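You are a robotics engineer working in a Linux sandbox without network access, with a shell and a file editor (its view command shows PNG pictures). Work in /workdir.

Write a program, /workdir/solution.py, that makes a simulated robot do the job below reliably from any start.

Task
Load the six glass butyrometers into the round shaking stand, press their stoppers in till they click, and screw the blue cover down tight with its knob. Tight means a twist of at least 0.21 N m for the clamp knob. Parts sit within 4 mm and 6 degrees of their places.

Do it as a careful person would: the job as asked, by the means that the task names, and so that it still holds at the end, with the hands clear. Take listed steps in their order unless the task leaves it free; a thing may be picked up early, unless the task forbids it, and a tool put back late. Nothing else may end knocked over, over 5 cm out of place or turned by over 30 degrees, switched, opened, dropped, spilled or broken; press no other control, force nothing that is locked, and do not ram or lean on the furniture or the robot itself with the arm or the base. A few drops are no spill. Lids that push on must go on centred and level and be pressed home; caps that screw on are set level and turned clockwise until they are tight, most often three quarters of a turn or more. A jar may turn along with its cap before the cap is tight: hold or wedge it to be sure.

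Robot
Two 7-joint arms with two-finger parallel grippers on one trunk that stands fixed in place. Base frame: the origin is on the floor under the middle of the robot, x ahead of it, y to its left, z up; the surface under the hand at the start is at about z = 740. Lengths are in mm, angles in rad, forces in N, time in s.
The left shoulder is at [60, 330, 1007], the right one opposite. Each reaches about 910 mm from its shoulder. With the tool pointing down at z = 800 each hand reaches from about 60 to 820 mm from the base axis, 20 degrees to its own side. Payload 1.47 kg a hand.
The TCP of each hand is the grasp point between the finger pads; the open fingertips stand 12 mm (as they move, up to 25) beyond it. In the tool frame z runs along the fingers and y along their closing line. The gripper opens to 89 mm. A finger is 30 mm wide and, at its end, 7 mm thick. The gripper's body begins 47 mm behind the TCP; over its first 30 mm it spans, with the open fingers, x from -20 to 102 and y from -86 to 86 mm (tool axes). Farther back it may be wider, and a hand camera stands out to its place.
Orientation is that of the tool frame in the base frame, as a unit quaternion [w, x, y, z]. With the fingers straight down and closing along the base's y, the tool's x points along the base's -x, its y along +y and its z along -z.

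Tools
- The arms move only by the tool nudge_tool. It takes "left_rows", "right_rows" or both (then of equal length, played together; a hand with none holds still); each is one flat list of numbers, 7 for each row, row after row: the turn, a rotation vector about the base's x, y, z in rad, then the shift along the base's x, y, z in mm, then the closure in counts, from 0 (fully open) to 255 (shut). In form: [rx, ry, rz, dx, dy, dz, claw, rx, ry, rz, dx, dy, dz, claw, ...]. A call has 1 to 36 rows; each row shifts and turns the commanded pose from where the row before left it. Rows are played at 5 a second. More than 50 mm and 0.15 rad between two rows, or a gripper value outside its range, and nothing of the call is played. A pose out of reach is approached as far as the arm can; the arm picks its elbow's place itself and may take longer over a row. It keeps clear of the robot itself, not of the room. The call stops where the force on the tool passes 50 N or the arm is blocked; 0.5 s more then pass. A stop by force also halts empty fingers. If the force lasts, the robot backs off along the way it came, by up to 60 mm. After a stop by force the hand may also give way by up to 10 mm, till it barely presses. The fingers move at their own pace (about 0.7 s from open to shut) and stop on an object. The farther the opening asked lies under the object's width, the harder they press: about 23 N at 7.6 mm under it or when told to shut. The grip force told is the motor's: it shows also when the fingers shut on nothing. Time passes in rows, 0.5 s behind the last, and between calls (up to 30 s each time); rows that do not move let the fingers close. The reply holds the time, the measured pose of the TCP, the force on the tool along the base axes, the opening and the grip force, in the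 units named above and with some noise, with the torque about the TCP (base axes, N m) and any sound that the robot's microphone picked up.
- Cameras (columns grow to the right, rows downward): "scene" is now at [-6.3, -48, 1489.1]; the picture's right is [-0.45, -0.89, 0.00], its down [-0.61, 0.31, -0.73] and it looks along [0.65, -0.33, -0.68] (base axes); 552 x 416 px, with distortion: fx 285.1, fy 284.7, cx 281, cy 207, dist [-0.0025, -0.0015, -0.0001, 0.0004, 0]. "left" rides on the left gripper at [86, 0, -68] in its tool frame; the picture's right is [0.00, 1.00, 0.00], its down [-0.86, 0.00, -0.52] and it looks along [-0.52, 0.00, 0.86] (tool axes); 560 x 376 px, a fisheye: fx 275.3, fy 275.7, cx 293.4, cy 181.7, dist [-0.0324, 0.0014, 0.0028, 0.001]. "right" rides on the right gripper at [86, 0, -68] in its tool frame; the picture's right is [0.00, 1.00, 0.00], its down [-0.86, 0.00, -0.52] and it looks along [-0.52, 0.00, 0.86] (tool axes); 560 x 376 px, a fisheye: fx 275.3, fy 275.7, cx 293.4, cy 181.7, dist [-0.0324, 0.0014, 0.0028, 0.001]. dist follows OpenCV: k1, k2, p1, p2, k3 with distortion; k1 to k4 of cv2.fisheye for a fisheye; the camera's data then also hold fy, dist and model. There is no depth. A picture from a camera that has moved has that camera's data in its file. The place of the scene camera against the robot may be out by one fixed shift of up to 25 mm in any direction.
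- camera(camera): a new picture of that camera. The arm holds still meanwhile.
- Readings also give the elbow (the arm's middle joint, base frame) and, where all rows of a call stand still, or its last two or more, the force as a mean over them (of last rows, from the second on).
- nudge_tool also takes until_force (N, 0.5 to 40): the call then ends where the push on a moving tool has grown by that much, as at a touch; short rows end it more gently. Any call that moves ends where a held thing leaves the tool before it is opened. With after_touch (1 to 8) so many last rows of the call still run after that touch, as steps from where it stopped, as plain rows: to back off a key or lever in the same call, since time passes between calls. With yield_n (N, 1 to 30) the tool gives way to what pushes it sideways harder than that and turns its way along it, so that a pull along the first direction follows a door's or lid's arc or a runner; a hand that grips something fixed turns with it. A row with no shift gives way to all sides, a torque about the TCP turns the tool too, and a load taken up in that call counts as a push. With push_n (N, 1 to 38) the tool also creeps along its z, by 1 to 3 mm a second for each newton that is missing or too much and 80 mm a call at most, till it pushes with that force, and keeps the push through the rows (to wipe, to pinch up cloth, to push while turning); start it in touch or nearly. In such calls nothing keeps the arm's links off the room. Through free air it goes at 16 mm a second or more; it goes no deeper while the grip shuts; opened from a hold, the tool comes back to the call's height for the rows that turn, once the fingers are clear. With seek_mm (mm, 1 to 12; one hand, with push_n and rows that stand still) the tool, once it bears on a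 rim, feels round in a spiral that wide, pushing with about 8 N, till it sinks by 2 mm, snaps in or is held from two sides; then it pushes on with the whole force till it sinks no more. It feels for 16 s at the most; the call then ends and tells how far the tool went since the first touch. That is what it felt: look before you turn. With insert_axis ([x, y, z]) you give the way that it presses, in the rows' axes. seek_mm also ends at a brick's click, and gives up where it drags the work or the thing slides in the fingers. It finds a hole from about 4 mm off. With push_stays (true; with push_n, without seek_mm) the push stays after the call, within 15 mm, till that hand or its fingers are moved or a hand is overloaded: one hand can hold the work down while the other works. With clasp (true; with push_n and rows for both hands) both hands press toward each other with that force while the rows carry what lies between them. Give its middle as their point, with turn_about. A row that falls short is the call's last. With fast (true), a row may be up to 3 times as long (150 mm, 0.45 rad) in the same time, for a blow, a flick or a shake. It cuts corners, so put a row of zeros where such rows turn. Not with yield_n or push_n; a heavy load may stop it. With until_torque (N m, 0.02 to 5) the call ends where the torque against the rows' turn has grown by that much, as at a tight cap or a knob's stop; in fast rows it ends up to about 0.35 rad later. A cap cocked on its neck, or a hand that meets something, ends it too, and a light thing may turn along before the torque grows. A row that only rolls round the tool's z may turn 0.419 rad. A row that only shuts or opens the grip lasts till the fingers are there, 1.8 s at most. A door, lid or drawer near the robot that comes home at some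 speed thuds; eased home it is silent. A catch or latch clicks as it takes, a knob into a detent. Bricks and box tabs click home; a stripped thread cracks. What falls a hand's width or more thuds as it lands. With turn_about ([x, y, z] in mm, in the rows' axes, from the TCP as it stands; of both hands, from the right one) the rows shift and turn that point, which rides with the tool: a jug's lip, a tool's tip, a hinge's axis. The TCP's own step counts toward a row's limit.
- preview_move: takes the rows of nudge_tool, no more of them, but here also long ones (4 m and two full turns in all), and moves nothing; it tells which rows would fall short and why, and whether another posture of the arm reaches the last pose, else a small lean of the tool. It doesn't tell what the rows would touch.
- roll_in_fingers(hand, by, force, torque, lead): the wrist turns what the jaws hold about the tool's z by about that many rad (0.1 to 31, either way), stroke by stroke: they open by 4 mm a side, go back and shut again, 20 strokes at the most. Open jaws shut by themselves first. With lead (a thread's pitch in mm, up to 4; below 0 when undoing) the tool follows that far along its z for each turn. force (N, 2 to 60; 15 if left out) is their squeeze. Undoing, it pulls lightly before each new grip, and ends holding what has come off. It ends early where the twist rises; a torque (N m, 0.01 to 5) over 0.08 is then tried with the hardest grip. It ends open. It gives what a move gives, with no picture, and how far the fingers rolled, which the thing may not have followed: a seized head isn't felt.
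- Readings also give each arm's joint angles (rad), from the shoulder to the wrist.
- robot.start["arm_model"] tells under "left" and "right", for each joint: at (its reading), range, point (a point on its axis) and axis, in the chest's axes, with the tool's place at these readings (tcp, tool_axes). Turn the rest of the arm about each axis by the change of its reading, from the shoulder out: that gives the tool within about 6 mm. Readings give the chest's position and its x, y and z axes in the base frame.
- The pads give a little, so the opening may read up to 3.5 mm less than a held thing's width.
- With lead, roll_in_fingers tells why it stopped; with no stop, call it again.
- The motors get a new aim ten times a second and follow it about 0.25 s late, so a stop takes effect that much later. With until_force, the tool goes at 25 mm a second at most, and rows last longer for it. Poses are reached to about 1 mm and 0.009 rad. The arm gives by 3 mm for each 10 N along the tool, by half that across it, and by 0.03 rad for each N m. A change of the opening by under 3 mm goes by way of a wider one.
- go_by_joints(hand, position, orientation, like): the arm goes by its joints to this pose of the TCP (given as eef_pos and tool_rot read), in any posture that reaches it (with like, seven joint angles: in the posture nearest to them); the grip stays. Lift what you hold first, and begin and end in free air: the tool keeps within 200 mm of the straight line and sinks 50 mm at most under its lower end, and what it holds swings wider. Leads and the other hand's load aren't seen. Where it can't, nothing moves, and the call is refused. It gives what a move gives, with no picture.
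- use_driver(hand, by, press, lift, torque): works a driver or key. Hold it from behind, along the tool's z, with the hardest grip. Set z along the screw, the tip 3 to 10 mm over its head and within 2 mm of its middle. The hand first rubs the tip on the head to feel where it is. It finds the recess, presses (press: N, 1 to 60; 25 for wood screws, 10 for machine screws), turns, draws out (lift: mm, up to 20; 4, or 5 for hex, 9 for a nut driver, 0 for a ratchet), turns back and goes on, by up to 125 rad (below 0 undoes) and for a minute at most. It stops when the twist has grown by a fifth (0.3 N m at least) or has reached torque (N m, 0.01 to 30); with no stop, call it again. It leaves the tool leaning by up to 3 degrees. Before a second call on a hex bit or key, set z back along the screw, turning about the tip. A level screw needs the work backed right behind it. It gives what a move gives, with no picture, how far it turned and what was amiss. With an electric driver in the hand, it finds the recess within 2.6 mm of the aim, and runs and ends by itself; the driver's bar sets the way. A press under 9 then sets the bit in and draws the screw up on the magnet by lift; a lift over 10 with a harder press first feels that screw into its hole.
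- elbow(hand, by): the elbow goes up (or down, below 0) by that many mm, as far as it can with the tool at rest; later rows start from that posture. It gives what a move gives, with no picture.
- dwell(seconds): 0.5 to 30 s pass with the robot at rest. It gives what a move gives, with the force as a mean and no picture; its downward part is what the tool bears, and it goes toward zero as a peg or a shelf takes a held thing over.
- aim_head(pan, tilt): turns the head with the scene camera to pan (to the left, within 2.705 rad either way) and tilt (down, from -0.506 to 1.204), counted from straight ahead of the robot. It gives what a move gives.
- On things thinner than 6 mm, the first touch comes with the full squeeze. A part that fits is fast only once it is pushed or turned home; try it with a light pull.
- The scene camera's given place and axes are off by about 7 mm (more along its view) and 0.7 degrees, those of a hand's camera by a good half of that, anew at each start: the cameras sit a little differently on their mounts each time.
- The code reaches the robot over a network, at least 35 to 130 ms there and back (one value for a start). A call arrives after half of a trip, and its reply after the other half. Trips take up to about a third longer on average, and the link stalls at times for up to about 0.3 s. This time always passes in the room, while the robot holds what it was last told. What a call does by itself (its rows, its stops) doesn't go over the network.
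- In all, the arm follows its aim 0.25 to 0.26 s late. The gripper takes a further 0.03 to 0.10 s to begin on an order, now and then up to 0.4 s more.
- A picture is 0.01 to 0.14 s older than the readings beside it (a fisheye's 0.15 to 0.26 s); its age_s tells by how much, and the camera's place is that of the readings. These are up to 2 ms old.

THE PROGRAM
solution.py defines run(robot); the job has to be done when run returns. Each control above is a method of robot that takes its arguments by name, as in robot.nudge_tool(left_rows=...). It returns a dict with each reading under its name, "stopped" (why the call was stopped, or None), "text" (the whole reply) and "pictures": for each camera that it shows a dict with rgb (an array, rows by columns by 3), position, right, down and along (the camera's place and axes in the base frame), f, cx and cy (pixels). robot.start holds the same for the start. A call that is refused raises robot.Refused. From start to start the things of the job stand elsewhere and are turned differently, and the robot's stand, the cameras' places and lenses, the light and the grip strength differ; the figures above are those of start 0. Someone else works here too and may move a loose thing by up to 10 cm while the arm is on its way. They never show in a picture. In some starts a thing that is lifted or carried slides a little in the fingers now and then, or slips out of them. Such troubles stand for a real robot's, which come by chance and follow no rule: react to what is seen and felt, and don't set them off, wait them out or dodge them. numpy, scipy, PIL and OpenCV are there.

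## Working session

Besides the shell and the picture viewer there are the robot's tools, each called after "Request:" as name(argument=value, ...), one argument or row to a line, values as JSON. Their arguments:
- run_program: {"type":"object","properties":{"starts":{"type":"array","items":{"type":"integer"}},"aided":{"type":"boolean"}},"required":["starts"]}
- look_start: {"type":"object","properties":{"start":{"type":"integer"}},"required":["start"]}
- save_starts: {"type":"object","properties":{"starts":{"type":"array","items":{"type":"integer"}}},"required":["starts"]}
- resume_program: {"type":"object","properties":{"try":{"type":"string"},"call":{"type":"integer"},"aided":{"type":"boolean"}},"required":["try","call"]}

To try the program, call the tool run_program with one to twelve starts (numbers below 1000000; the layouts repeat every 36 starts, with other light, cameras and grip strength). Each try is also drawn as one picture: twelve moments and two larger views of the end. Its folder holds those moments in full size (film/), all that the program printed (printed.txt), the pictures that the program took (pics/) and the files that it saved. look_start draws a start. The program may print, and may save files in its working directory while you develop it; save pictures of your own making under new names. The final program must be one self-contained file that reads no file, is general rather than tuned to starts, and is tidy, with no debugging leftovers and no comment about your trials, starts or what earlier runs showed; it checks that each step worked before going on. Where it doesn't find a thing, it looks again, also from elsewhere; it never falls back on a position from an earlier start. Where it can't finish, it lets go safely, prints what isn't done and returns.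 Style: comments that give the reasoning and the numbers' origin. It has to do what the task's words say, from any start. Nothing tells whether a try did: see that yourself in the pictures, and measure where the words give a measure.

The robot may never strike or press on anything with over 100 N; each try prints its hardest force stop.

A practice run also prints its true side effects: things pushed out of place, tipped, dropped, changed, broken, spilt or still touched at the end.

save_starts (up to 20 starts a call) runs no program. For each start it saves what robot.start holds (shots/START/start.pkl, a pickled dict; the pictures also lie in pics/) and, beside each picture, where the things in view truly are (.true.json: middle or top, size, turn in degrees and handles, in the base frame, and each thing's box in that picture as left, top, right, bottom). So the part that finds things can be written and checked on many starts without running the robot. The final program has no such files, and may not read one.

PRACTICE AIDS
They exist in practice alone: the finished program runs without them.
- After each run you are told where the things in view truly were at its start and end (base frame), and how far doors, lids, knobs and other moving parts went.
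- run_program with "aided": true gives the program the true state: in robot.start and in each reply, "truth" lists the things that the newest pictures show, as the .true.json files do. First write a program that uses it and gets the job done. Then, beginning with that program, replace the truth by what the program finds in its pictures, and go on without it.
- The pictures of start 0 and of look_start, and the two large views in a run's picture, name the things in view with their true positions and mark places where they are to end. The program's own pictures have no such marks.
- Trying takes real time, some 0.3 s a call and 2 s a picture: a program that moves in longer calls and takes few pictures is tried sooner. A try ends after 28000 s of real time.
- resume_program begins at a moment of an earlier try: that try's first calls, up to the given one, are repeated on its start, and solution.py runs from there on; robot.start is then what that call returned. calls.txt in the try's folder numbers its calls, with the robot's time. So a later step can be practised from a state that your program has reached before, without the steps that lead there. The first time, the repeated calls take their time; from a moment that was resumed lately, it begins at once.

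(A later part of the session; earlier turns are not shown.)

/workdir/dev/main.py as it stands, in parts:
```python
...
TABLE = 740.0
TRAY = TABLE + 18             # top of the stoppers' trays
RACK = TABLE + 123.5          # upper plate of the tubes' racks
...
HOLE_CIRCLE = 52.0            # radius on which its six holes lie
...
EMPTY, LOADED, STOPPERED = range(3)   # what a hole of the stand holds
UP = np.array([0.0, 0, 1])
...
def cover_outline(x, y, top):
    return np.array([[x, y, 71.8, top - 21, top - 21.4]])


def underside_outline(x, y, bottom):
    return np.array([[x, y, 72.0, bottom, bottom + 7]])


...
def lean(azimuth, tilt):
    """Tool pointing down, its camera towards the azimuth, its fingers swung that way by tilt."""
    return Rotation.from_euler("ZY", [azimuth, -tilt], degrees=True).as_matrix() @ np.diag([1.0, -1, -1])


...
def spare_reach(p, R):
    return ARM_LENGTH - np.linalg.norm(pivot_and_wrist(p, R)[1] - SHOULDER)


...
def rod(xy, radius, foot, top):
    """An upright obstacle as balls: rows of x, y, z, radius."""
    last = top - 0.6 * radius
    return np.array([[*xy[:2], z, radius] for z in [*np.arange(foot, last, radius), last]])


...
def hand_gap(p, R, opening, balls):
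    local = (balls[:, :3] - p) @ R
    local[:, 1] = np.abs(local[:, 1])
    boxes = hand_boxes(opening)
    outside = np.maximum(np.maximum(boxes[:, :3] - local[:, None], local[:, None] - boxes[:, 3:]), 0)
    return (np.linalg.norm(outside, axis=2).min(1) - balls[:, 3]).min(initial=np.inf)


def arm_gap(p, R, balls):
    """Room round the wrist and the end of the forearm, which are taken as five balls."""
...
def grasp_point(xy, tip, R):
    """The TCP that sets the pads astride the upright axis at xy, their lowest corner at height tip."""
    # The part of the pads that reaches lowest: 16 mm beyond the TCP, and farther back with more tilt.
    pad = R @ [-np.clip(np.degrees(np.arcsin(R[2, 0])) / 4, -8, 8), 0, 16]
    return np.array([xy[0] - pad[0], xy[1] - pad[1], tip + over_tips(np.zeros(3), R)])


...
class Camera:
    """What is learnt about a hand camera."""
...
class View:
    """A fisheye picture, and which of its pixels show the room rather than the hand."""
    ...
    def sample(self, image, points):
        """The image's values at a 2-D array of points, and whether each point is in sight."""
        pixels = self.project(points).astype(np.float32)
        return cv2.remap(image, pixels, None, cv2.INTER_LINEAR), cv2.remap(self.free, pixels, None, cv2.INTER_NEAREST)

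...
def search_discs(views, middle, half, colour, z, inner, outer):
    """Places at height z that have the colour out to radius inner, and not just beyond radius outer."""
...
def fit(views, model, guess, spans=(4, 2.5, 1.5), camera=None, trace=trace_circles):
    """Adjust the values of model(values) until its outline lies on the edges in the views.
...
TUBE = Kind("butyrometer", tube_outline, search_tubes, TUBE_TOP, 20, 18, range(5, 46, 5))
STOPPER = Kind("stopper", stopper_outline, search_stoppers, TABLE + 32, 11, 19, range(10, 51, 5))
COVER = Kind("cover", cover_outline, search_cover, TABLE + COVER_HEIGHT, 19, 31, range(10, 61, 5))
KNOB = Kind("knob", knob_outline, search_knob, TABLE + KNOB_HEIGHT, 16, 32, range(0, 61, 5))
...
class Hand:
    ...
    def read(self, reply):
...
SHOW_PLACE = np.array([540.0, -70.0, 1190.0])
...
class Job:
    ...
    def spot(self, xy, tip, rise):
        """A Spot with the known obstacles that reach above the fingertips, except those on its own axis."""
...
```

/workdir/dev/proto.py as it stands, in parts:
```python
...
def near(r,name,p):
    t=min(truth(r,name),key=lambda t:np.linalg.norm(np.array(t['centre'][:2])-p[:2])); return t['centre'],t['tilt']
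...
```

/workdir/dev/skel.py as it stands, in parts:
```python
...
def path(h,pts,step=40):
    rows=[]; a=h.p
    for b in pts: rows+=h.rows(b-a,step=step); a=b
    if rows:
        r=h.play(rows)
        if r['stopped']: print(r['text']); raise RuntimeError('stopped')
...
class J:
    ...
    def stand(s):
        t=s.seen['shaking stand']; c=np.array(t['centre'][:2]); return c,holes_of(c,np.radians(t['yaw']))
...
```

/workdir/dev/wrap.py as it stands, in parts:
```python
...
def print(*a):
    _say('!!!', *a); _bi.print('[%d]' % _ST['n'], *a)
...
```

View /workdir/v/f4.png

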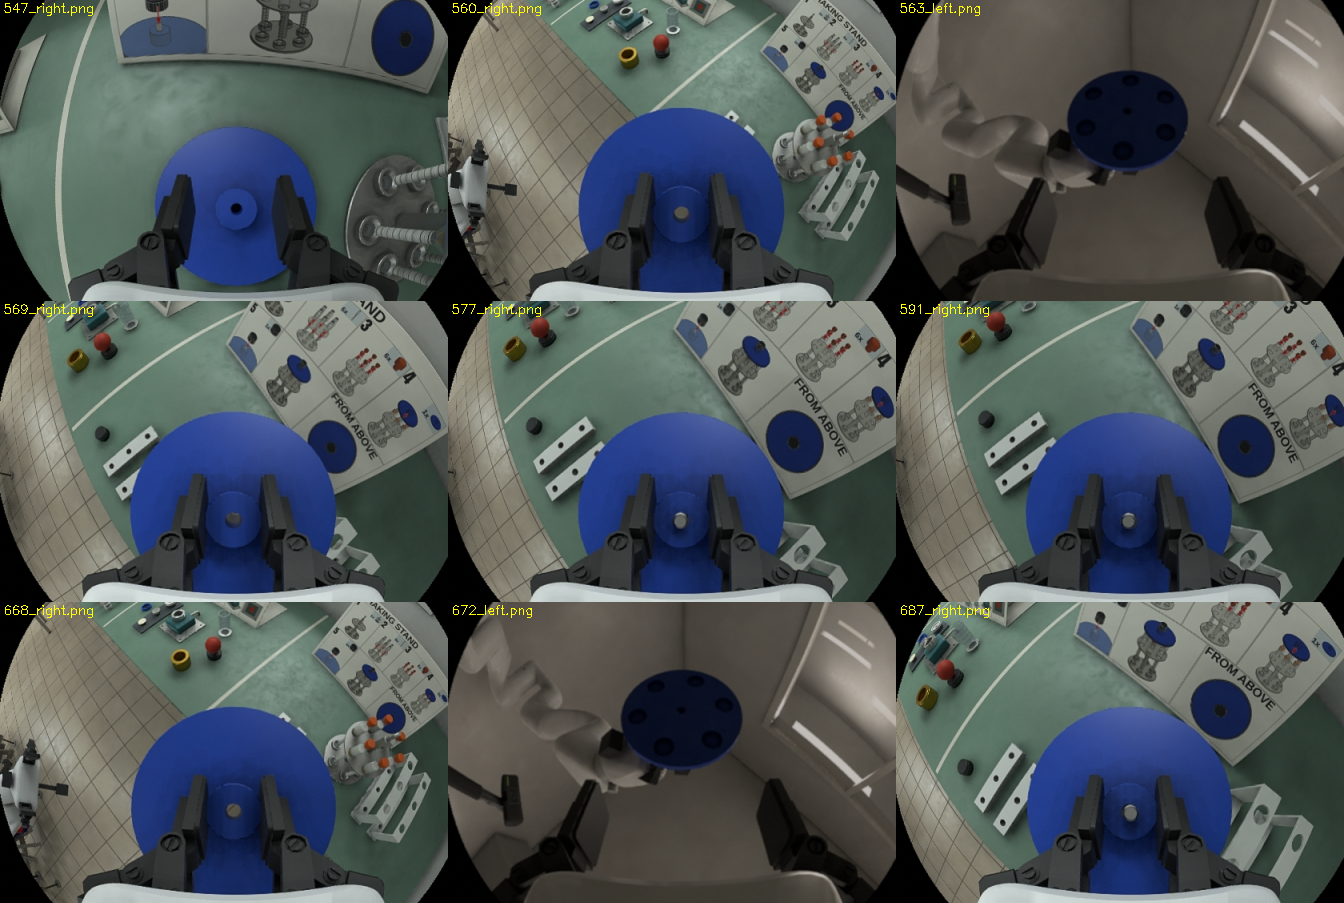

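```bash
cd /workdir/dev; cat > f5.py <<'EOF'
import json,cv2,glob,os,sys,numpy as np,main
from main import *
np.set_printoptions(suppress=True,precision=2)
C=np.array([[0,1,0],[-.855,0,-.518],[-.518,0,.855]]).T
def load(p,opening=89):
    j=json.load(open(p[:-4]+'.json')); j['rgb']=cv2.imread(p)[:,:,::-1]
    A=np.array([j[k] for k in('right','down','along')]).T; R=Rotation.from_matrix(A@C.T).as_matrix()
    return View(j,Camera(),np.array(j['position'])-R@Camera.PLACE,R,opening)
az=lambda v:np.degrees(np.arctan2(v.R[1,0],v.R[0,0]))
def pockets(view,near):
    for xy in search_discs([view], near, 130, blue, near[2], 66, 80)[:1]:
        found = fit([view], lambda v: underside_outline(*v), [*xy, near[2]], (6, 4, 2.5, 1.5))
        x, y, z = found.values
        radius, angle = np.meshgrid(HOLE_CIRCLE + np.arange(-9, 10), np.radians(np.arange(360)), indexing="ij")
        points = np.stack([x + radius * np.cos(angle), y + radius * np.sin(angle), np.full_like(angle, z)], -1)
        shade = -view.sample(view.log[..., 2], points)[0].mean(0)
        s=(shade * np.exp(6j * angle[0])).mean()
        return found.values,round(found.support,2),round(np.degrees(np.angle(s)/6),1),round(abs(s)/shade.std(),2)
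if __name__=='__main__':
  for run in sys.argv[1:]:
    P=[p for p in sorted(glob.glob(f'/workdir/runs/{run}/pics/*.png')) if '/000_' not in p]
    for k in [i for i,p in enumerate(P) if 'left' in p]:
        print(run,os.path.basename(P[k]),'pick az %.1f show az %.1f'%(az(load(P[k-2])),az(load(P[k-1]))),pockets(load(P[k]),SHOW_PLACE-30*UP))
        for p in P[k+1:k+9]:
            v=load(p,31); f=fit([v],lambda t:cover_outline(*t),v.p+v.R@[0,0,12],(12,6,3,1.5))
            if f.support>0.6 and np.linalg.norm(f.values-v.p)<25: print('   ',os.path.basename(p),'tcp',v.p.round(1),'az %.1f'%az(v),'cover',f.values.round(1),'%.2f'%f.support)
EOF
python f5.py 036_start125 035_start116
```

```text
036_start125 563_left.png pick az -49.9 show az -0.2 (array([ 537.51,  -75.74, 1164.65]), np.float64(0.76), np.float64(-26.0), np.float64(0.63))
    569_right.png tcp [ 648.5 -394.2 1052.2] az 6.2 cover [ 649.5 -392.4 1039.2] 0.97
    582_right.png tcp [ 653.4 -395.3  989.2] az 8.5 cover [ 654.1 -394.   976.3] 0.93
    595_right.png tcp [ 653.  -395.7  989.6] az 3.6 cover [ 653.5 -394.1  976.7] 0.94
    604_right.png tcp [ 653.8 -395.1  989.7] az 2.1 cover [ 653.6 -393.6  976.7] 0.93
036_start125 672_left.png pick az -49.8 show az -0.1 (array([ 537.95,  -76.66, 1164.3 ]), np.float64(0.72), np.float64(-9.8), np.float64(0.62))
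    682_right.png tcp [ 646.8 -394.8 1049.2] az -9.3 cover [ 653.  -395.  1035.5] 1.00
    687_right.png tcp [ 648.3 -394.   985.2] az -9.3 cover [ 654.6 -394.2  971.5] 0.91
035_start116 485_left.png pick az -20.1 show az 0.1 (array([ 536.65,  -68.2 , 1165.11]), np.float64(0.69), np.float64(1.4), np.float64(0.62))
    492_right.png tcp [ 672.  -443.7 1048.8] az -13.8 cover [ 679.2 -446.8 1033.1] 1.00
    567_right.png tcp [ 536.7  -70.4 1199.8] az -0.2 cover [ 544.2  -71.6 1183.4] 1.00
035_start116 570_left.png pick az -19.6 show az -0.2 (array([ 541.43,  -74.4 , 1165.79]), np.float64(0.78), np.float64(6.6), np.float64(0.62))
    579_right.png tcp [ 674.1 -443.2 1049.5] az -18.9 cover [ 680.6 -446.9 1033.2] 0.97
    586_right.png tcp [ 674.  -443.9  985.4] az -19.0 cover [ 680.4 -447.5  969. ] 1.00
```

```bash
cd /workdir; cp dev/main.py solution.py; diff dev/main_v6.py solution.py | grep '^>' | cut -c3- | tail -32; awk 'length>120' solution.py | wc -l; python - <<'EOF'
import ast,re
s=open('/workdir/solution.py').read(); t=ast.parse(s)
names=[n.name for n in ast.walk(t) if isinstance(n,(ast.FunctionDef,ast.ClassDef))]+[a.asname or a.name for n in ast.walk(t) if isinstance(n,(ast.Import,ast.ImportFrom)) for a in n.names]+[x.id for n in t.body if isinstance(n,ast.Assign) for g in n.targets for x in ast.walk(g) if isinstance(x,ast.Name)]
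print('unused:',[n for n in set(names) if len(re.findall(r'\b%s\b'%n,s))<2]); print('file access:',re.findall(r'\bopen\(|pickle|truth',s))
EOF
```

```text
        return abs(self.joints[4]) > np.pi / 2

    def unwind(self):
        """Bend the wrist the usual way, then turn its fifth joint back against the last one.
        The tool meanwhile swings up and round the line of the forearm."""
        for _ in range(20):
            if abs(self.joints[4]) < 0.8:
                return
            wrist = [0, 0.15, 0] if self.joints[5] < 0.3 else 0.3 * np.sign(self.joints[4]) * np.array([-1, 0, 1])
            shifts, turns = self.joint_effects()
            self.move(self.rows(shifts[:, 4:] @ wrist, turns[:, 4:] @ wrist), until_force=BUMP)

    def change_posture(self, p, R, like):
        """Take the empty hand to a pose high in the air by the joints, which ends any awkward posture."""
        self.climb(p[2])      # on that way the tool may sink by 50 mm
        x, y, z, w = map(float, Rotation.from_matrix(R).as_quat())
        try:
            self.read(self.robot.go_by_joints(hand=self.side, position=p.tolist(), orientation=[w, x, y, z], like=like))
        except self.robot.Refused:
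            self.unwind()
        self.travel(p, R)

        sense = np.dot(self.model["axis"][6], self.model["tool_axes"][2])
        if self.hand.wound_up():
            self.hand.change_posture(*POST, self.posture)
            hand.change_posture(*POST, self.posture)
        hand.aim_opening(FULL_OPENING)
        for again in (False, True):
                # An open tube must not be swung about; the other parts may.
                if self.holding() and self.load.kind is not TUBE and (again or hand.wound_up()):
                    hand.climb(CRUISE + 100)
                    hand.unwind()
0
unused: []
file access: []
```

Request:
run_program(
  starts=[132,133,134,135,136,137,138,139,140,141,142,143],
  aided=false,
)

```text
start 132: the program ran to its end; ended at 841 s after 443 calls; force stops 0; side effects: none; picture: runs/047_start132/film.png
truly, at the start (base frame, mm): shaking stand middle [664.0, -378.0, 865.0], turned -135.0 degrees; butyrometer middle [502.0, -446.0, 841.0], turned -135.0 degrees; butyrometer middle [442.0, -506.0, 841.0], turned -135.0 degrees; butyrometer middle [555.0, -499.0, 841.0], turned -135.0 degrees; butyrometer middle [495.0, -559.0, 841.0], turned -135.0 degrees; butyrometer middle [608.0, -552.0, 841.0], turned -135.0 degrees; butyrometer middle [548.0, -612.0, 841.0], turned -135.0 degrees; stand cover middle [870.0, -259.0, 755.0], turned -136.0 degrees; rubber stopper middle [646.0, -172.0, 759.0], turned -135.0 degrees; rubber stopper middle [688.0, -130.0, 759.0], turned -135.0 degrees; rubber stopper middle [682.0, -209.0, 759.0], turned -135.0 degrees; rubber stopper middle [725.0, -166.0, 759.0], turned -135.0 degrees; rubber stopper middle [719.0, -246.0, 759.0], turned -135.0 degrees; rubber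 stopper middle [762.0, -203.0, 759.0], turned -135.0 degrees; clamp knob middle [861.0, -110.0, 751.0], turned -146.0 degrees
truly, at the end (base frame, mm): shaking stand middle [664.0, -377.0, 865.0], turned -135.0 degrees; butyrometer middle [650.0, -327.0, 841.0], turned -135.0 degrees; butyrometer middle [701.0, -341.0, 841.0], turned -85.0 degrees; butyrometer middle [613.0, -363.0, 841.0], turned -75.0 degrees; butyrometer middle [627.0, -414.0, 841.0], turned -134.0 degrees; stand cover middle [663.0, -377.0, 960.0], turned -137.0 degrees; rubber stopper middle [650.0, -327.0, 937.0], turned -155.0 degrees; rubber stopper middle [613.0, -363.0, 937.0], turned -155.0 degrees; rubber stopper middle [701.0, -341.0, 937.0], turned -55.0 degrees; rubber stopper middle [627.0, -414.0, 937.0], turned -105.0 degrees; rubber stopper middle [713.0, -391.0, 937.0], turned -96.0 degrees; rubber stopper middle [677.0, -427.0, 937.0], turned 164.0 degrees; clamp knob middle [664.0, -377.0, 987.0], turned -137.0 degrees
Done: six butyrometers loaded and stoppered, the cover on and its knob tight.

start 133: the program ran to its end; ended at 885 s after 521 calls; force stops 0; side effects: none; picture: runs/047_start133/film.png
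truly, at the start (base frame, mm): shaking stand middle [713.0, -417.0, 865.0], turned -127.0 degrees; butyrometer middle [502.0, -446.0, 841.0], turned -135.0 degrees; butyrometer middle [442.0, -506.0, 841.0], turned -135.0 degrees; butyrometer middle [555.0, -499.0, 841.0], turned -135.0 degrees; butyrometer middle [495.0, -559.0, 841.0], turned -135.0 degrees; butyrometer middle [608.0, -552.0, 841.0], turned -135.0 degrees; butyrometer middle [548.0, -612.0, 841.0], turned -135.0 degrees; stand cover middle [842.0, -275.0, 755.0], turned -135.0 degrees; rubber stopper middle [646.0, -172.0, 759.0], turned -135.0 degrees; rubber stopper middle [688.0, -130.0, 759.0], turned -135.0 degrees; rubber stopper middle [682.0, -209.0, 759.0], turned -135.0 degrees; rubber stopper middle [725.0, -166.0, 759.0], turned -135.0 degrees; rubber stopper middle [719.0, -246.0, 759.0], turned -135.0 degrees; rubber stopper middle [762.0, -203.0, 759.0], turned -135.0 degrees; clamp knob middle [849.0, -100.0, 751.0], turned -162.0 degrees
truly, at the end (base frame, mm): shaking stand middle [682.0, -375.0, 865.0], turned -127.0 degrees; butyrometer middle [662.0, -328.0, 841.0], turned -125.0 degrees; butyrometer middle [650.0, -416.0, 841.0], turned -125.0 degrees; butyrometer middle [712.0, -333.0, 841.0], turned -163.0 degrees; butyrometer middle [702.0, -423.0, 841.0], turned -65.0 degrees; butyrometer middle [733.0, -381.0, 841.0], turned -122.0 degrees; butyrometer middle [630.0, -368.0, 841.0], turned -65.0 degrees; stand cover middle [682.0, -376.0, 960.0], turned -127.0 degrees; rubber stopper middle [662.0, -328.0, 937.0], turned -146.0 degrees; rubber stopper middle [630.0, -368.0, 937.0], turned -145.0 degrees; rubber stopper middle [712.0, -333.0, 937.0], turned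 -175.0 degrees; rubber stopper middle [650.0, -417.0, 937.0], turned -115.0 degrees; rubber stopper middle [733.0, -381.0, 937.0], turned -104.0 degrees; rubber stopper middle [702.0, -423.0, 937.0], turned -146.0 degrees; clamp knob middle [682.0, -375.0, 987.0], turned -130.0 degrees
Trouble: the views of the stand don't agree
Done: six butyrometers loaded and stoppered, the cover on and its knob tight.

start 134: the program ran to its end; ended at 836 s after 477 calls; force stops 0; side effects: none; picture: runs/047_start134/film.png
truly, at the start (base frame, mm): shaking stand middle [655.0, -426.0, 865.0], turned -139.0 degrees; butyrometer middle [502.0, -446.0, 841.0], turned -135.0 degrees; butyrometer middle [442.0, -506.0, 841.0], turned -135.0 degrees; butyrometer middle [555.0, -499.0, 841.0], turned -135.0 degrees; butyrometer middle [495.0, -559.0, 841.0], turned -135.0 degrees; butyrometer middle [608.0, -552.0, 841.0], turned -135.0 degrees; butyrometer middle [548.0, -612.0, 841.0], turned -135.0 degrees; stand cover middle [829.0, -336.0, 755.0], turned -135.0 degrees; rubber stopper middle [646.0, -172.0, 759.0], turned -135.0 degrees; rubber stopper middle [688.0, -130.0, 759.0], turned -135.0 degrees; rubber stopper middle [682.0, -209.0, 759.0], turned -135.0 degrees; rubber stopper middle [725.0, -166.0, 759.0], turned -135.0 degrees; rubber stopper middle [719.0, -246.0, 759.0], turned -135.0 degrees; rubber stopper middle [762.0, -203.0, 759.0], turned -135.0 degrees; clamp knob middle [857.0, -210.0, 751.0], turned -125.0 degrees
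truly, at the end (base frame, mm): shaking stand middle [656.0, -427.0, 865.0], turned -138.0 degrees; butyrometer middle [645.0, -376.0, 841.0], turned -134.0 degrees; butyrometer middle [617.0, -462.0, 841.0], turned -134.0 degrees; butyrometer middle [694.0, -392.0, 841.0], turned -84.0 degrees; butyrometer middle [705.0, -443.0, 841.0], turned -134.0 degrees; butyrometer middle [606.0, -411.0, 841.0], turned -83.0 degrees; stand cover middle [656.0, -427.0, 960.0], turned -78.0 degrees; rubber stopper middle [645.0, -376.0, 937.0], turned -135.0 degrees; rubber stopper middle [606.0, -411.0, 937.0], turned 165.0 degrees; rubber stopper middle [694.0, -392.0, 937.0], turned -55.0 degrees; rubber stopper middle [617.0, -462.0, 937.0], turned -115.0 degrees; rubber stopper middle [705.0, -443.0, 937.0], turned -134.0 degrees; rubber stopper middle [666.0, -478.0, 937.0], turned -155.0 degrees; clamp knob middle [656.0, -427.0, 987.0], turned -130.0 degrees
Done: six butyrometers loaded and stoppered, the cover on and its knob tight.

start 135: the program ran to its end; ended at 941 s after 565 calls; force stops 0; side effects: none; picture: runs/047_start135/film.png
truly, at the start (base frame, mm): shaking stand middle [675.0, -413.0, 865.0], turned -161.0 degrees; butyrometer middle [502.0, -446.0, 841.0], turned -135.0 degrees; butyrometer middle [442.0, -506.0, 841.0], turned -135.0 degrees; butyrometer middle [555.0, -499.0, 841.0], turned -135.0 degrees; butyrometer middle [495.0, -559.0, 841.0], turned -135.0 degrees; butyrometer middle [608.0, -552.0, 841.0], turned -135.0 degrees; butyrometer middle [548.0, -612.0, 841.0], turned -135.0 degrees; stand cover middle [847.0, -293.0, 755.0], turned -122.0 degrees; rubber stopper middle [646.0, -172.0, 759.0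], turned -135.0 degrees; rubber stopper middle [688.0, -130.0, 759.0], turned -135.0 degrees; rubber stopper middle [682.0, -209.0, 759.0], turned -135.0 degrees; rubber stopper middle [725.0, -166.0, 759.0], turned -135.0 degrees; rubber stopper middle [762.0, -203.0, 759.0], turned -135.0 degrees; clamp knob middle [769.0, -74.0, 751.0], turned -123.0 degrees
truly, at the end (base frame, mm): shaking stand middle [710.0, -460.0, 865.0], turned -160.0 degrees; butyrometer middle [720.0, -409.0, 841.0], turned -154.0 degrees; butyrometer middle [661.0, -477.0, 841.0], turned -149.0 degrees; butyrometer middle [701.0, -512.0, 841.0], turned -93.0 degrees; butyrometer middle [759.0, -442.0, 841.0], turned 175.0 degrees; butyrometer middle [670.0, -427.0, 841.0], turned -105.0 degrees; stand cover middle [710.0, -460.0, 960.0], turned -100.0 degrees; rubber stopper middle [661.0, -477.0, 937.0], turned -147.0 degrees; rubber stopper middle [670.0, -427.0, 937.0], turned -105.0 degrees; rubber stopper middle [759.0, -442.0, 937.0], turned -135.0 degrees; rubber stopper middle [720.0, -409.0, 937.0], turned -155.0 degrees; rubber stopper middle [750.0, -493.0, 937.0], turned -136.0 degrees; rubber stopper middle [701.0, -512.0, 937.0], turned -95.0 degrees; clamp knob middle [710.0, -460.0, 987.0], turned -109.0 degrees
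Trouble: the views of the stand don't agree
Trouble: the butyrometer is not in the fingers
Done: six butyrometers loaded and stoppered, the cover on and its knob tight.

start 136: the program ran to its end; ended at 853 s after 490 calls; force stops 0; side effects: none; picture: runs/047_start136/film.png
truly, at the start (base frame, mm): shaking stand middle [643.0, -385.0, 865.0], turned -101.0 degrees; butyrometer middle [502.0, -446.0, 841.0], turned -135.0 degrees; butyrometer middle [442.0, -506.0, 841.0], turned -135.0 degrees; butyrometer middle [555.0, -499.0, 841.0], turned -135.0 degrees; butyrometer middle [495.0, -559.0, 841.0], turned -135.0 degrees; butyrometer middle [608.0, -552.0, 841.0], turned -135.0 degrees; butyrometer middle [548.0, -612.0, 841.0], turned -135.0 degrees; stand cover middle [856.0, -273.0, 755.0], turned -124.0 degrees; rubber stopper middle [646.0, -172.0, 759.0], turned -135.0 degrees; rubber stopper middle [688.0, -130.0, 759.0], turned -135.0 degrees; rubber stopper middle [682.0, -209.0, 759.0], turned -135.0 degrees; rubber stopper middle [725.0, -166.0, 759.0], turned -135.0 degrees; rubber stopper middle [719.0, -246.0, 759.0], turned -135.0 degrees; rubber stopper middle [762.0, -203.0, 759.0], turned -135.0 degrees; clamp knob middle [819.0, -98.0, 751.0], turned -150.0 degrees
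truly, at the end (base frame, mm): shaking stand middle [642.0, -385.0, 865.0], turned -101.0 degrees; butyrometer middle [593.0, -403.0, 841.0], turned -155.0 degrees; butyrometer middle [652.0, -335.0, 841.0], turned -55.0 degrees; butyrometer middle [603.0, -352.0, 841.0], turned -104.0 degrees; butyrometer middle [632.0, -437.0, 841.0], turned -94.0 degrees; stand cover middle [642.0, -386.0, 960.0], turned -100.0 degrees; rubber stopper middle [652.0, -335.0, 937.0], turned -154.0 degrees; rubber stopper middle [593.0, -403.0, 937.0], turned -156.0 degrees; rubber stopper middle [681.0, -420.0, 937.0], turned 175.0 degrees; rubber stopper middle [603.0, -352.0, 937.0], turned -125.0 degrees; rubber stopper middle [691.0, -369.0, 937.0], turned -115.0 degrees; rubber stopper middle [632.0, -437.0, 937.0], turned -96.0 degrees; clamp knob middle [642.0, -385.0, 987.0], turned -128.0 degrees
Done: six butyrometers loaded and stoppered, the cover on and its knob tight.

start 137: the program ran to its end; ended at 858 s after 488 calls; force stops 0; side effects: none; picture: runs/047_start137/film.png
truly, at the start (base frame, mm): shaking stand middle [650.0, -370.0, 865.0], turned -149.0 degrees; butyrometer middle [502.0, -446.0, 841.0], turned -135.0 degrees; butyrometer middle [442.0, -506.0, 841.0], turned -135.0 degrees; butyrometer middle [555.0, -499.0, 841.0], turned -135.0 degrees; butyrometer middle [495.0, -559.0, 841.0], turned -135.0 degrees; butyrometer middle [608.0, -552.0, 841.0], turned -135.0 degrees; butyrometer middle [548.0, -612.0, 841.0], turned -135.0 degrees; stand cover middle [848.0, -290.0, 755.0], turned -125.0 degrees; rubber stopper middle [646.0, -172.0, 759.0], turned -135.0 degrees; rubber stopper middle [688.0, -130.0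, 759.0], turned -135.0 degrees; rubber stopper middle [682.0, -209.0, 759.0], turned -135.0 degrees; rubber stopper middle [725.0, -166.0, 759.0], turned -135.0 degrees; rubber stopper middle [719.0, -246.0, 759.0], turned -135.0 degrees; rubber stopper middle [762.0, -203.0, 759.0], turned -135.0 degrees; clamp knob middle [813.0, -148.0, 751.0], turned -142.0 degrees
truly, at the end (base frame, mm): shaking stand middle [650.0, -370.0, 865.0], turned -149.0 degrees; butyrometer middle [649.0, -318.0, 841.0], turned -145.0 degrees; butyrometer middle [652.0, -422.0, 841.0], turned -74.0 degrees; butyrometer middle [695.0, -343.0, 841.0], turned -105.0 degrees; butyrometer middle [604.0, -346.0, 841.0], turned -94.0 degrees; butyrometer middle [696.0, -395.0, 841.0], turned -146.0 degrees; butyrometer middle [606.0, -398.0, 841.0], turned -145.0 degrees; stand cover middle [650.0, -370.0, 960.0], turned -88.0 degrees; rubber stopper middle [652.0, -422.0, 937.0], turned -66.0 degrees; rubber stopper middle [604.0, -346.0, 937.0], turned -85.0 degrees; rubber stopper middle [695.0, -343.0, 937.0], turned -55.0 degrees; rubber stopper middle [606.0, -398.0, 937.0], turned -126.0 degrees; rubber stopper middle [696.0, -395.0, 937.0], turned -95.0 degrees; rubber stopper middle [649.0, -318.0, 937.0], turned -145.0 degrees; clamp knob middle [650.0, -370.0, 987.0], turned -116.0 degrees
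Done: six butyrometers loaded and stoppered, the cover on and its knob tight.

start 138: the program ran to its end; ended at 720 s after 527 calls; force stops 0; side effects: none; picture: runs/047_start138/film.png
truly, at the start (base frame, mm): shaking stand middle [660.0, -394.0, 865.0], turned -153.0 degrees; butyrometer middle [502.0, -445.0, 841.0], turned -135.0 degrees; butyrometer middle [442.0, -506.0, 841.0], turned -135.0 degrees; butyrometer middle [555.0, -499.0, 841.0], turned -135.0 degrees; butyrometer middle [495.0, -559.0, 841.0], turned -135.0 degrees; butyrometer middle [608.0, -552.0, 841.0], turned -135.0 degrees; butyrometer middle [548.0, -612.0, 841.0], turned -135.0 degrees; stand cover middle [883.0, -272.0, 755.0], turned -129.0 degrees; rubber stopper middle [646.0, -172.0, 759.0], turned -135.0 degrees; rubber stopper middle [688.0, -129.0, 759.0], turned -135.0 degrees; rubber stopper middle [682.0, -209.0, 759.0], turned -135.0 degrees; rubber stopper middle [725.0, -166.0, 759.0], turned -135.0 degrees; rubber stopper middle [719.0, -245.0, 759.0], turned -135.0 degrees; rubber stopper middle [762.0, -203.0, 759.0], turned -135.0 degrees; clamp knob middle [798.0, -141.0, 751.0], turned -132.0 degrees
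truly, at the end (base frame, mm): shaking stand middle [634.0, -314.0, 865.0], turned -153.0 degrees; butyrometer middle [636.0, -262.0, 841.0], turned -155.0 degrees; butyrometer middle [679.0, -343.0, 841.0], turned -156.0 degrees; butyrometer middle [681.0, -291.0, 841.0], turned -115.0 degrees; butyrometer middle [588.0, -338.0, 841.0], turned -145.0 degrees; butyrometer middle [591.0, -286.0, 841.0], turned -96.0 degrees; butyrometer middle [631.0, -367.0, 841.0], turned -85.0 degrees; stand cover middle [883.0, -272.0, 755.0], turned -129.0 degrees; rubber stopper middle [636.0, -262.0, 937.0], turned -125.0 degrees; rubber stopper middle [588.0, -338.0, 937.0], turned -145.0 degrees; rubber stopper middle [678.0, -343.0, 937.0], turned 4.0 degrees; rubber stopper middle [591.0, -286.0, 937.0], turned -84.0 degrees; rubber stopper middle [681.0, -291.0, 937.0], turned -126.0 degrees; rubber stopper middle [631.0, -366.0, 937.0], turned -54.0 degrees; clamp knob middle [798.0, -141.0, 751.0], turned -132.0 degrees
Trouble: the views of the stand don't agree
Trouble: the hand has no reach or no room for this
Trouble: the hand has no reach or no room for this
Trouble: the hand has no reach or no room for this
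Trouble: the hand has no reach or no room for this
Trouble: the hand has no reach or no room for this
Not done: 1 cover(s) to put in, 1 knob(s) to put in, the knob to tighten.

start 139: the program ran to its end; ended at 844 s after 475 calls; force stops 0; side effects: none; picture: runs/047_start139/film.png
truly, at the start (base frame, mm): shaking stand middle [652.0, -401.0, 865.0], turned -157.0 degrees; butyrometer middle [502.0, -446.0, 841.0], turned -135.0 degrees; butyrometer middle [442.0, -506.0, 841.0], turned -135.0 degrees; butyrometer middle [555.0, -499.0, 841.0], turned -135.0 degrees; butyrometer middle [495.0, -559.0, 841.0], turned -135.0 degrees; butyrometer middle [608.0, -552.0, 841.0], turned -135.0 degrees; butyrometer middle [548.0, -612.0, 841.0], turned -135.0 degrees; stand cover middle [816.0, -295.0, 755.0], turned -136.0 degrees; rubber stopper middle [646.0, -172.0, 759.0], turned -135.0 degrees; rubber stopper middle [688.0, -130.0, 759.0], turned -135.0 degrees; rubber stopper middle [682.0, -209.0, 759.0], turned -135.0 degrees; rubber stopper middle [725.0, -166.0, 759.0], turned -135.0 degrees; rubber stopper middle [719.0, -246.0, 759.0], turned -135.0 degrees; rubber stopper middle [762.0, -203.0, 759.0], turned -135.0 degrees; clamp knob middle [734.0, -73.0, 751.0], turned -148.0 degrees
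truly, at the end (base frame, mm): shaking stand middle [651.0, -400.0, 865.0], turned -158.0 degrees; butyrometer middle [659.0, -349.0, 841.0], turned -155.0 degrees; butyrometer middle [644.0, -451.0, 841.0], turned -86.0 degrees; butyrometer middle [699.0, -381.0, 841.0], turned -106.0 degrees; butyrometer middle [611.0, -369.0, 841.0], turned -95.0 degrees; butyrometer middle [692.0, -432.0, 841.0], turned -154.0 degrees; butyrometer middle [603.0, -421.0, 841.0], turned -155.0 degrees; stand cover middle [652.0, -400.0, 960.0], turned -98.0 degrees; rubber stopper middle [659.0, -349.0, 937.0], turned -166.0 degrees; rubber stopper middle [603.0, -421.0, 937.0], turned -156.0 degrees; rubber stopper middle [692.0, -432.0, 937.0], turned -176.0 degrees; rubber stopper middle [611.0, -369.0, 937.0], turned -116.0 degrees; rubber stopper middle [699.0, -381.0, 937.0], turned -126.0 degrees; rubber stopper middle [644.0, -452.0, 937.0], turned -65.0 degrees; clamp knob middle [651.0, -400.0, 987.0], turned -136.0 degrees
Done: six butyrometers loaded and stoppered, the cover on and its knob tight.

start 140: the program ran to its end; ended at 841 s after 480 calls; force stops 0; side effects: none; picture: runs/047_start140/film.png
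truly, at the start (base frame, mm): shaking stand middle [673.0, -396.0, 865.0], turned -160.0 degrees; butyrometer middle [502.0, -446.0, 841.0], turned -135.0 degrees; butyrometer middle [442.0, -506.0, 841.0], turned -135.0 degrees; butyrometer middle [555.0, -499.0, 841.0], turned -135.0 degrees; butyrometer middle [495.0, -559.0, 841.0], turned -135.0 degrees; butyrometer middle [608.0, -552.0, 841.0], turned -135.0 degrees; butyrometer middle [548.0, -612.0, 841.0], turned -135.0 degrees; stand cover middle [859.0, -284.0, 755.0], turned -131.0 degrees; rubber stopper middle [646.0, -172.0, 759.0], turned -135.0 degrees; rubber stopper middle [688.0, -130.0, 759.0], turned -135.0 degrees; rubber stopper middle [682.0, -209.0, 759.0], turned -135.0 degrees; rubber stopper middle [725.0, -166.0, 759.0], turned -135.0 degrees; rubber stopper middle [719.0, -246.0, 759.0], turned -135.0 degrees; rubber stopper middle [762.0, -203.0, 759.0], turned -135.0 degrees; clamp knob middle [777.0, -136.0, 751.0], turned -141.0 degrees
truly, at the end (base frame, mm): shaking stand middle [673.0, -396.0, 865.0], turned -160.0 degrees; butyrometer middle [623.0, -414.0, 841.0], turned -154.0 degrees; butyrometer middle [722.0, -378.0, 841.0], turned -115.0 degrees; butyrometer middle [632.0, -362.0, 841.0], turned -105.0 degrees; butyrometer middle [681.0, -345.0, 841.0], turned -165.0 degrees; butyrometer middle [664.0, -447.0, 841.0], turned -85.0 degrees; stand cover middle [672.0, -396.0, 960.0], turned -100.0 degrees; rubber stopper middle [664.0, -447.0, 937.0], turned -95.0 degrees; rubber stopper middle [623.0, -414.0, 937.0], turned -155.0 degrees; rubber stopper middle [712.0, -429.0, 937.0], turned -174.0 degrees; rubber stopper middle [632.0, -362.0, 937.0], turned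 -135.0 degrees; rubber stopper middle [722.0, -378.0, 937.0], turned -106.0 degrees; rubber stopper middle [681.0, -345.0, 937.0], turned -156.0 degrees; clamp knob middle [673.0, -396.0, 987.0], turned -147.0 degrees
Done: six butyrometers loaded and stoppered, the cover on and its knob tight.

start 141: the program ran to its end; ended at 800 s after 457 calls; force stops 0; side effects: none; picture: runs/047_start141/film.png
truly, at the start (base frame, mm): shaking stand middle [649.0, -385.0, 865.0], turned -103.0 degrees; butyrometer middle [502.0, -446.0, 841.0], turned -135.0 degrees; butyrometer middle [442.0, -506.0, 841.0], turned -135.0 degrees; butyrometer middle [555.0, -499.0, 841.0], turned -135.0 degrees; butyrometer middle [495.0, -559.0, 841.0], turned -135.0 degrees; butyrometer middle [608.0, -552.0, 841.0], turned -135.0 degrees; butyrometer middle [548.0, -612.0, 841.0], turned -135.0 degrees; stand cover middle [850.0, -308.0, 755.0], turned -134.0 degrees; rubber stopper middle [646.0, -172.0, 759.0], turned -135.0 degrees; rubber stopper middle [688.0, -130.0, 759.0], turned -135.0 degrees; rubber stopper middle [682.0, -209.0, 759.0], turned -135.0 degrees; rubber stopper middle [725.0, -166.0, 759.0], turned -135.0 degrees; rubber stopper middle [719.0, -246.0, 759.0], turned -135.0 degrees; rubber stopper middle [762.0, -203.0, 759.0], turned -135.0 degrees; clamp knob middle [818.0, -110.0, 751.0], turned -127.0 degrees
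truly, at the end (base frame, mm): shaking stand middle [649.0, -385.0, 865.0], turned -103.0 degrees; butyrometer middle [699.0, -370.0, 841.0], turned -114.0 degrees; butyrometer middle [599.0, -400.0, 841.0], turned -155.0 degrees; butyrometer middle [660.0, -333.0, 841.0], turned -65.0 degrees; butyrometer middle [611.0, -349.0, 841.0], turned -105.0 degrees; butyrometer middle [637.0, -435.0, 841.0], turned -95.0 degrees; stand cover middle [649.0, -385.0, 960.0], turned -103.0 degrees; rubber stopper middle [660.0, -333.0, 937.0], turned -165.0 degrees; rubber stopper middle [599.0, -400.0, 937.0], turned -155.0 degrees; rubber stopper middle [688.0, -420.0, 937.0], turned 175.0 degrees; rubber stopper middle [611.0, -349.0, 937.0], turned -125.0 degrees; rubber stopper middle [699.0, -370.0, 937.0], turned -105.0 degrees; rubber stopper middle [637.0, -435.0, 937.0], turned -95.0 degrees; clamp knob middle [649.0, -385.0, 987.0], turned -102.0 degrees
Done: six butyrometers loaded and stoppered, the cover on and its knob tight.

start 142: the program ran to its end; ended at 937 s after 539 calls; force stops 0; side effects: none; picture: runs/047_start142/film.png
truly, at the start (base frame, mm): shaking stand middle [671.0, -409.0, 865.0], turned -125.0 degrees; butyrometer middle [502.0, -445.0, 841.0], turned -135.0 degrees; butyrometer middle [442.0, -506.0, 841.0], turned -135.0 degrees; butyrometer middle [555.0, -499.0, 841.0], turned -135.0 degrees; butyrometer middle [495.0, -559.0, 841.0], turned -135.0 degrees; butyrometer middle [608.0, -552.0, 841.0], turned -135.0 degrees; butyrometer middle [548.0, -612.0, 841.0], turned -135.0 degrees; stand cover middle [844.0, -296.0, 755.0], turned -127.0 degrees; rubber stopper middle [646.0, -172.0,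 759.0], turned -135.0 degrees; rubber stopper middle [688.0, -129.0, 759.0], turned -135.0 degrees; rubber stopper middle [682.0, -209.0, 759.0], turned -135.0 degrees; rubber stopper middle [725.0, -166.0, 759.0], turned -135.0 degrees; rubber stopper middle [719.0, -245.0, 759.0], turned -135.0 degrees; rubber stopper middle [762.0, -203.0, 759.0], turned -135.0 degrees; clamp knob middle [819.0, -115.0, 751.0], turned -130.0 degrees
truly, at the end (base frame, mm): shaking stand middle [661.0, -346.0, 865.0], turned -122.0 degrees; butyrometer middle [609.0, -344.0, 841.0], turned -174.0 degrees; butyrometer middle [689.0, -302.0, 841.0], turned -84.0 degrees; butyrometer middle [636.0, -301.0, 841.0], turned -126.0 degrees; butyrometer middle [633.0, -391.0, 841.0], turned -115.0 degrees; stand cover middle [661.0, -346.0, 960.0], turned -121.0 degrees; rubber stopper middle [636.0, -301.0, 937.0], turned -135.0 degrees; rubber stopper middle [609.0, -344.0, 937.0], turned -176.0 degrees; rubber stopper middle [689.0, -302.0, 937.0], turned -155.0 degrees; rubber stopper middle [633.0, -391.0, 937.0], turned -115.0 degrees; rubber stopper middle [713.0, -347.0, 937.0], turned -75.0 degrees; rubber stopper middle [685.0, -391.0, 937.0], turned 175.0 degrees; clamp knob middle [661.0, -346.0, 987.0], turned -141.0 degrees
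Trouble: the views of the stand don't agree
Done: six butyrometers loaded and stoppered, the cover on and its knob tight.

start 143: the program ran to its end; ended at 796 s after 435 calls; force stops 0; side effects: none; picture: runs/047_start143/film.png
truly, at the start (base frame, mm): shaking stand middle [660.0, -414.0, 865.0], turned -151.0 degrees; butyrometer middle [502.0, -446.0, 841.0], turned -135.0 degrees; butyrometer middle [442.0, -506.0, 841.0], turned -135.0 degrees; butyrometer middle [555.0, -499.0, 841.0], turned -135.0 degrees; butyrometer middle [495.0, -559.0, 841.0], turned -135.0 degrees; butyrometer middle [608.0, -552.0, 841.0], turned -135.0 degrees; butyrometer middle [548.0, -612.0, 841.0], turned -135.0 degrees; stand cover middle [871.0, -259.0, 755.0], turned -137.0 degrees; rubber stopper middle [646.0, -172.0, 759.0], turned -135.0 degrees; rubber stopper middle [688.0, -130.0, 759.0], turned -135.0 degrees; rubber stopper middle [682.0, -209.0, 759.0], turned -135.0 degrees; rubber stopper middle [725.0, -166.0, 759.0], turned -135.0 degrees; rubber stopper middle [719.0, -246.0, 759.0], turned -135.0 degrees; rubber stopper middle [762.0, -203.0, 759.0], turned -135.0 degrees; clamp knob middle [764.0, -74.0, 751.0], turned -113.0 degrees
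truly, at the end (base frame, mm): shaking stand middle [660.0, -414.0, 865.0], turned -151.0 degrees; butyrometer middle [705.0, -441.0, 841.0], turned -145.0 degrees; butyrometer middle [614.0, -439.0, 841.0], turned -143.0 degrees; butyrometer middle [706.0, -389.0, 841.0], turned -104.0 degrees; butyrometer middle [615.0, -387.0, 841.0], turned -95.0 degrees; butyrometer middle [660.0, -362.0, 841.0], turned -155.0 degrees; butyrometer middle [658.0, -465.0, 841.0], turned -85.0 degrees; stand cover middle [660.0, -414.0, 960.0], turned -150.0 degrees; rubber stopper middle [660.0, -362.0, 937.0], turned -165.0 degrees; rubber stopper middle [615.0, -387.0, 937.0], turned -85.0 degrees; rubber stopper middle [706.0, -389.0, 937.0], turned -75.0 degrees; rubber stopper middle [614.0, -439.0, 937.0], turned -125.0 degrees; rubber stopper middle [705.0, -441.0, 937.0], turned -125.0 degrees; rubber stopper middle [658.0, -466.0, 937.0], turned -86.0 degrees; clamp knob middle [660.0, -414.0, 987.0], turned -100.0 degrees
Done: six butyrometers loaded and stoppered, the cover on and its knob tight.
```

View /workdir/runs/047_start138/film.png

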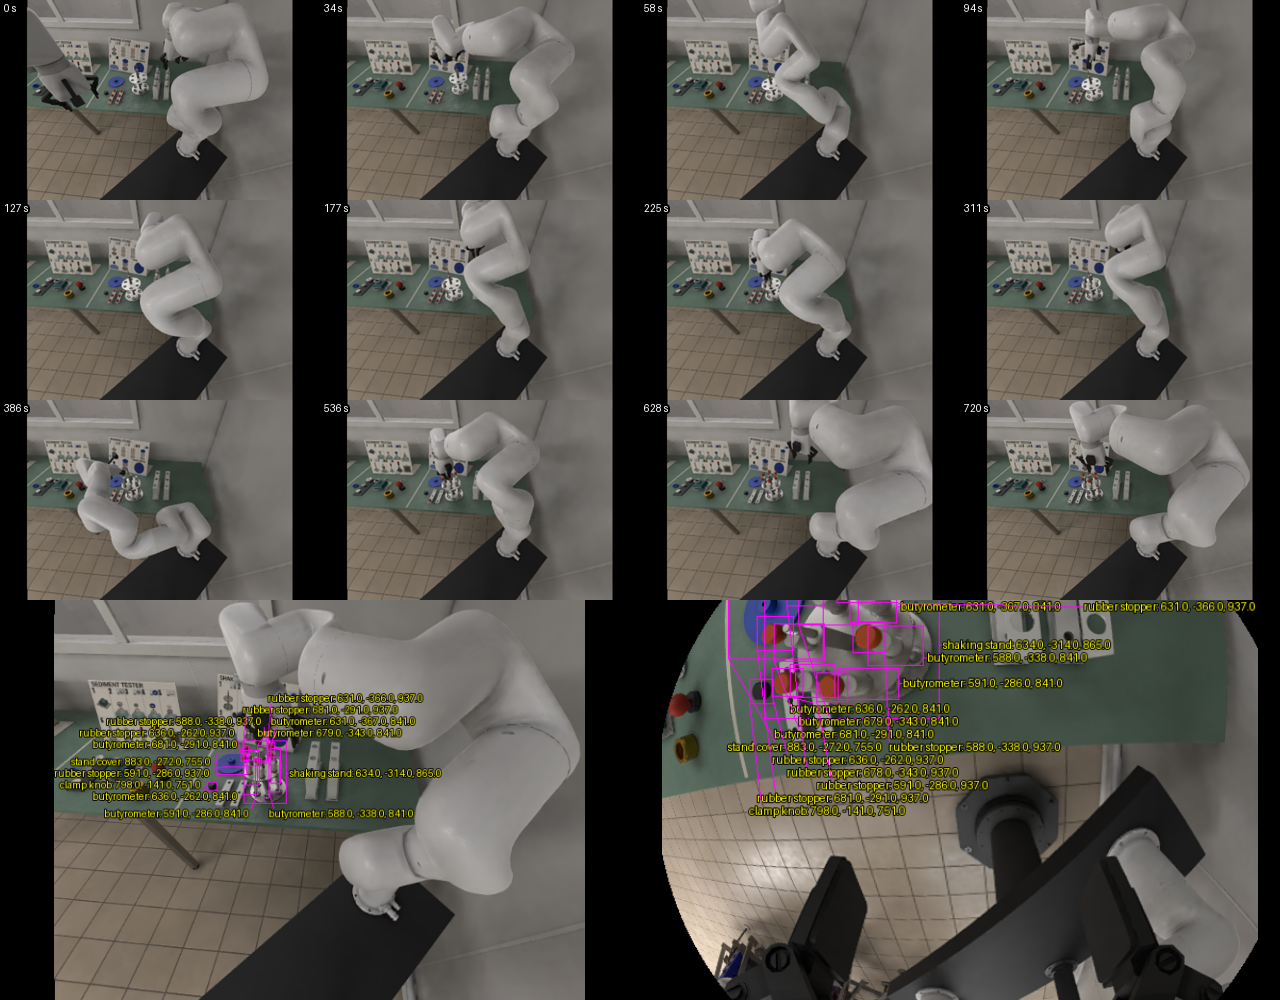

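```bash
cd /workdir/dev; cmp main.py ../solution.py && echo same; cat > g1.py <<'EOF'
import numpy as np, main
from main import *
np.set_printoptions(suppress=True,precision=0,linewidth=220)
RACKS=np.array([[502,-446],[442,-506],[555,-499],[495,-559],[608,-552],[548,-612.]])
TRAYS=np.array([[646,-172],[688,-130],[682,-209],[725,-166],[719,-246],[762,-203.]])
def job(stand,cover,knob,holes=STOPPERED):
    j=Job.__new__(Job); j.stand=np.array([*stand[:2],np.radians(stand[2])]); j.covered=False; j.holes=[holes]*6
    j.loose={TUBE:[],STOPPER:[],COVER:[np.array(cover,float)],KNOB:[np.array(knob,float)]}
    j.fixtures=np.vstack([rod(xy,26,TABLE,RACK+10) for xy in RACKS]+[[[*(xy+d),TRAY-4,4] for xy in TRAYS for d in ([10,10],[-10,-10],[14,-14],[-14,14])]])
    return j
if __name__=='__main__':
    j=job((634,-314,-153),(883,-272),(798,-141))
    sp=j.spot(j.loose[COVER][0],COVER.top-COVER.depth,250)
    for tilt in (45,50,55,60,65,70):
        print(tilt,end=': ')
        for a in range(-40,51,10):
            R=lean(a,tilt); p=grasp_point(sp.xy,sp.tip,R)
            print('%d(%.0f,%.0f,%.0f)'%(a,min(spare_reach(p,R),spare_reach(p+250*UP,R)),hand_gap(p,R,45,sp.balls),arm_gap(p,R,sp.balls)),end=' ')
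        print()
EOF
python g1.py
```

```text
same
45: -40(-10,36,-30) -30(10,37,-40) -20(25,32,-58) -10(36,30,-71) 0(40,36,-76) 10(40,40,-68) 20(34,36,-64) 30(23,29,-74) 40(6,32,-70) 50(-15,45,-77) 
50: -40(2,27,-22) -30(24,29,-38) -20(40,25,-66) -10(51,23,-77) 0(54,29,-65) 10(54,32,-64) 20(49,28,-71) 30(37,21,-82) 40(20,26,-67) 50(-3,42,-69) 
55: -40(13,19,-15) -30(36,21,-40) -20(50,20,-72) -10(56,16,-73) 0(58,22,-65) 10(58,26,-65) 20(56,22,-76) 30(48,15,-77) 40(32,22,-63) 50(7,40,-60) 
60: -40(21,11,-12) -30(41,12,-45) -20(54,12,-76) -10(59,11,-64) 0(59,17,-69) 10(59,20,-68) 20(59,17,-68) 30(52,11,-70) 40(38,18,-62) 50(16,38,-53) 
65: -40(23,2,-14) -30(44,3,-51) -20(57,3,-74) -10(60,8,-70) 0(58,13,-65) 10(58,17,-60) 20(60,13,-70) 30(55,9,-66) 40(40,16,-69) 50(18,36,-47) 
70: -40(23,-2,-14) -30(45,-4,-50) -20(58,-4,-71) -10(60,5,-69) 0(54,7,-67) 10(56,11,-75) 20(61,10,-68) 30(56,6,-72) 40(42,14,-75) 50(18,35,-51) 
```

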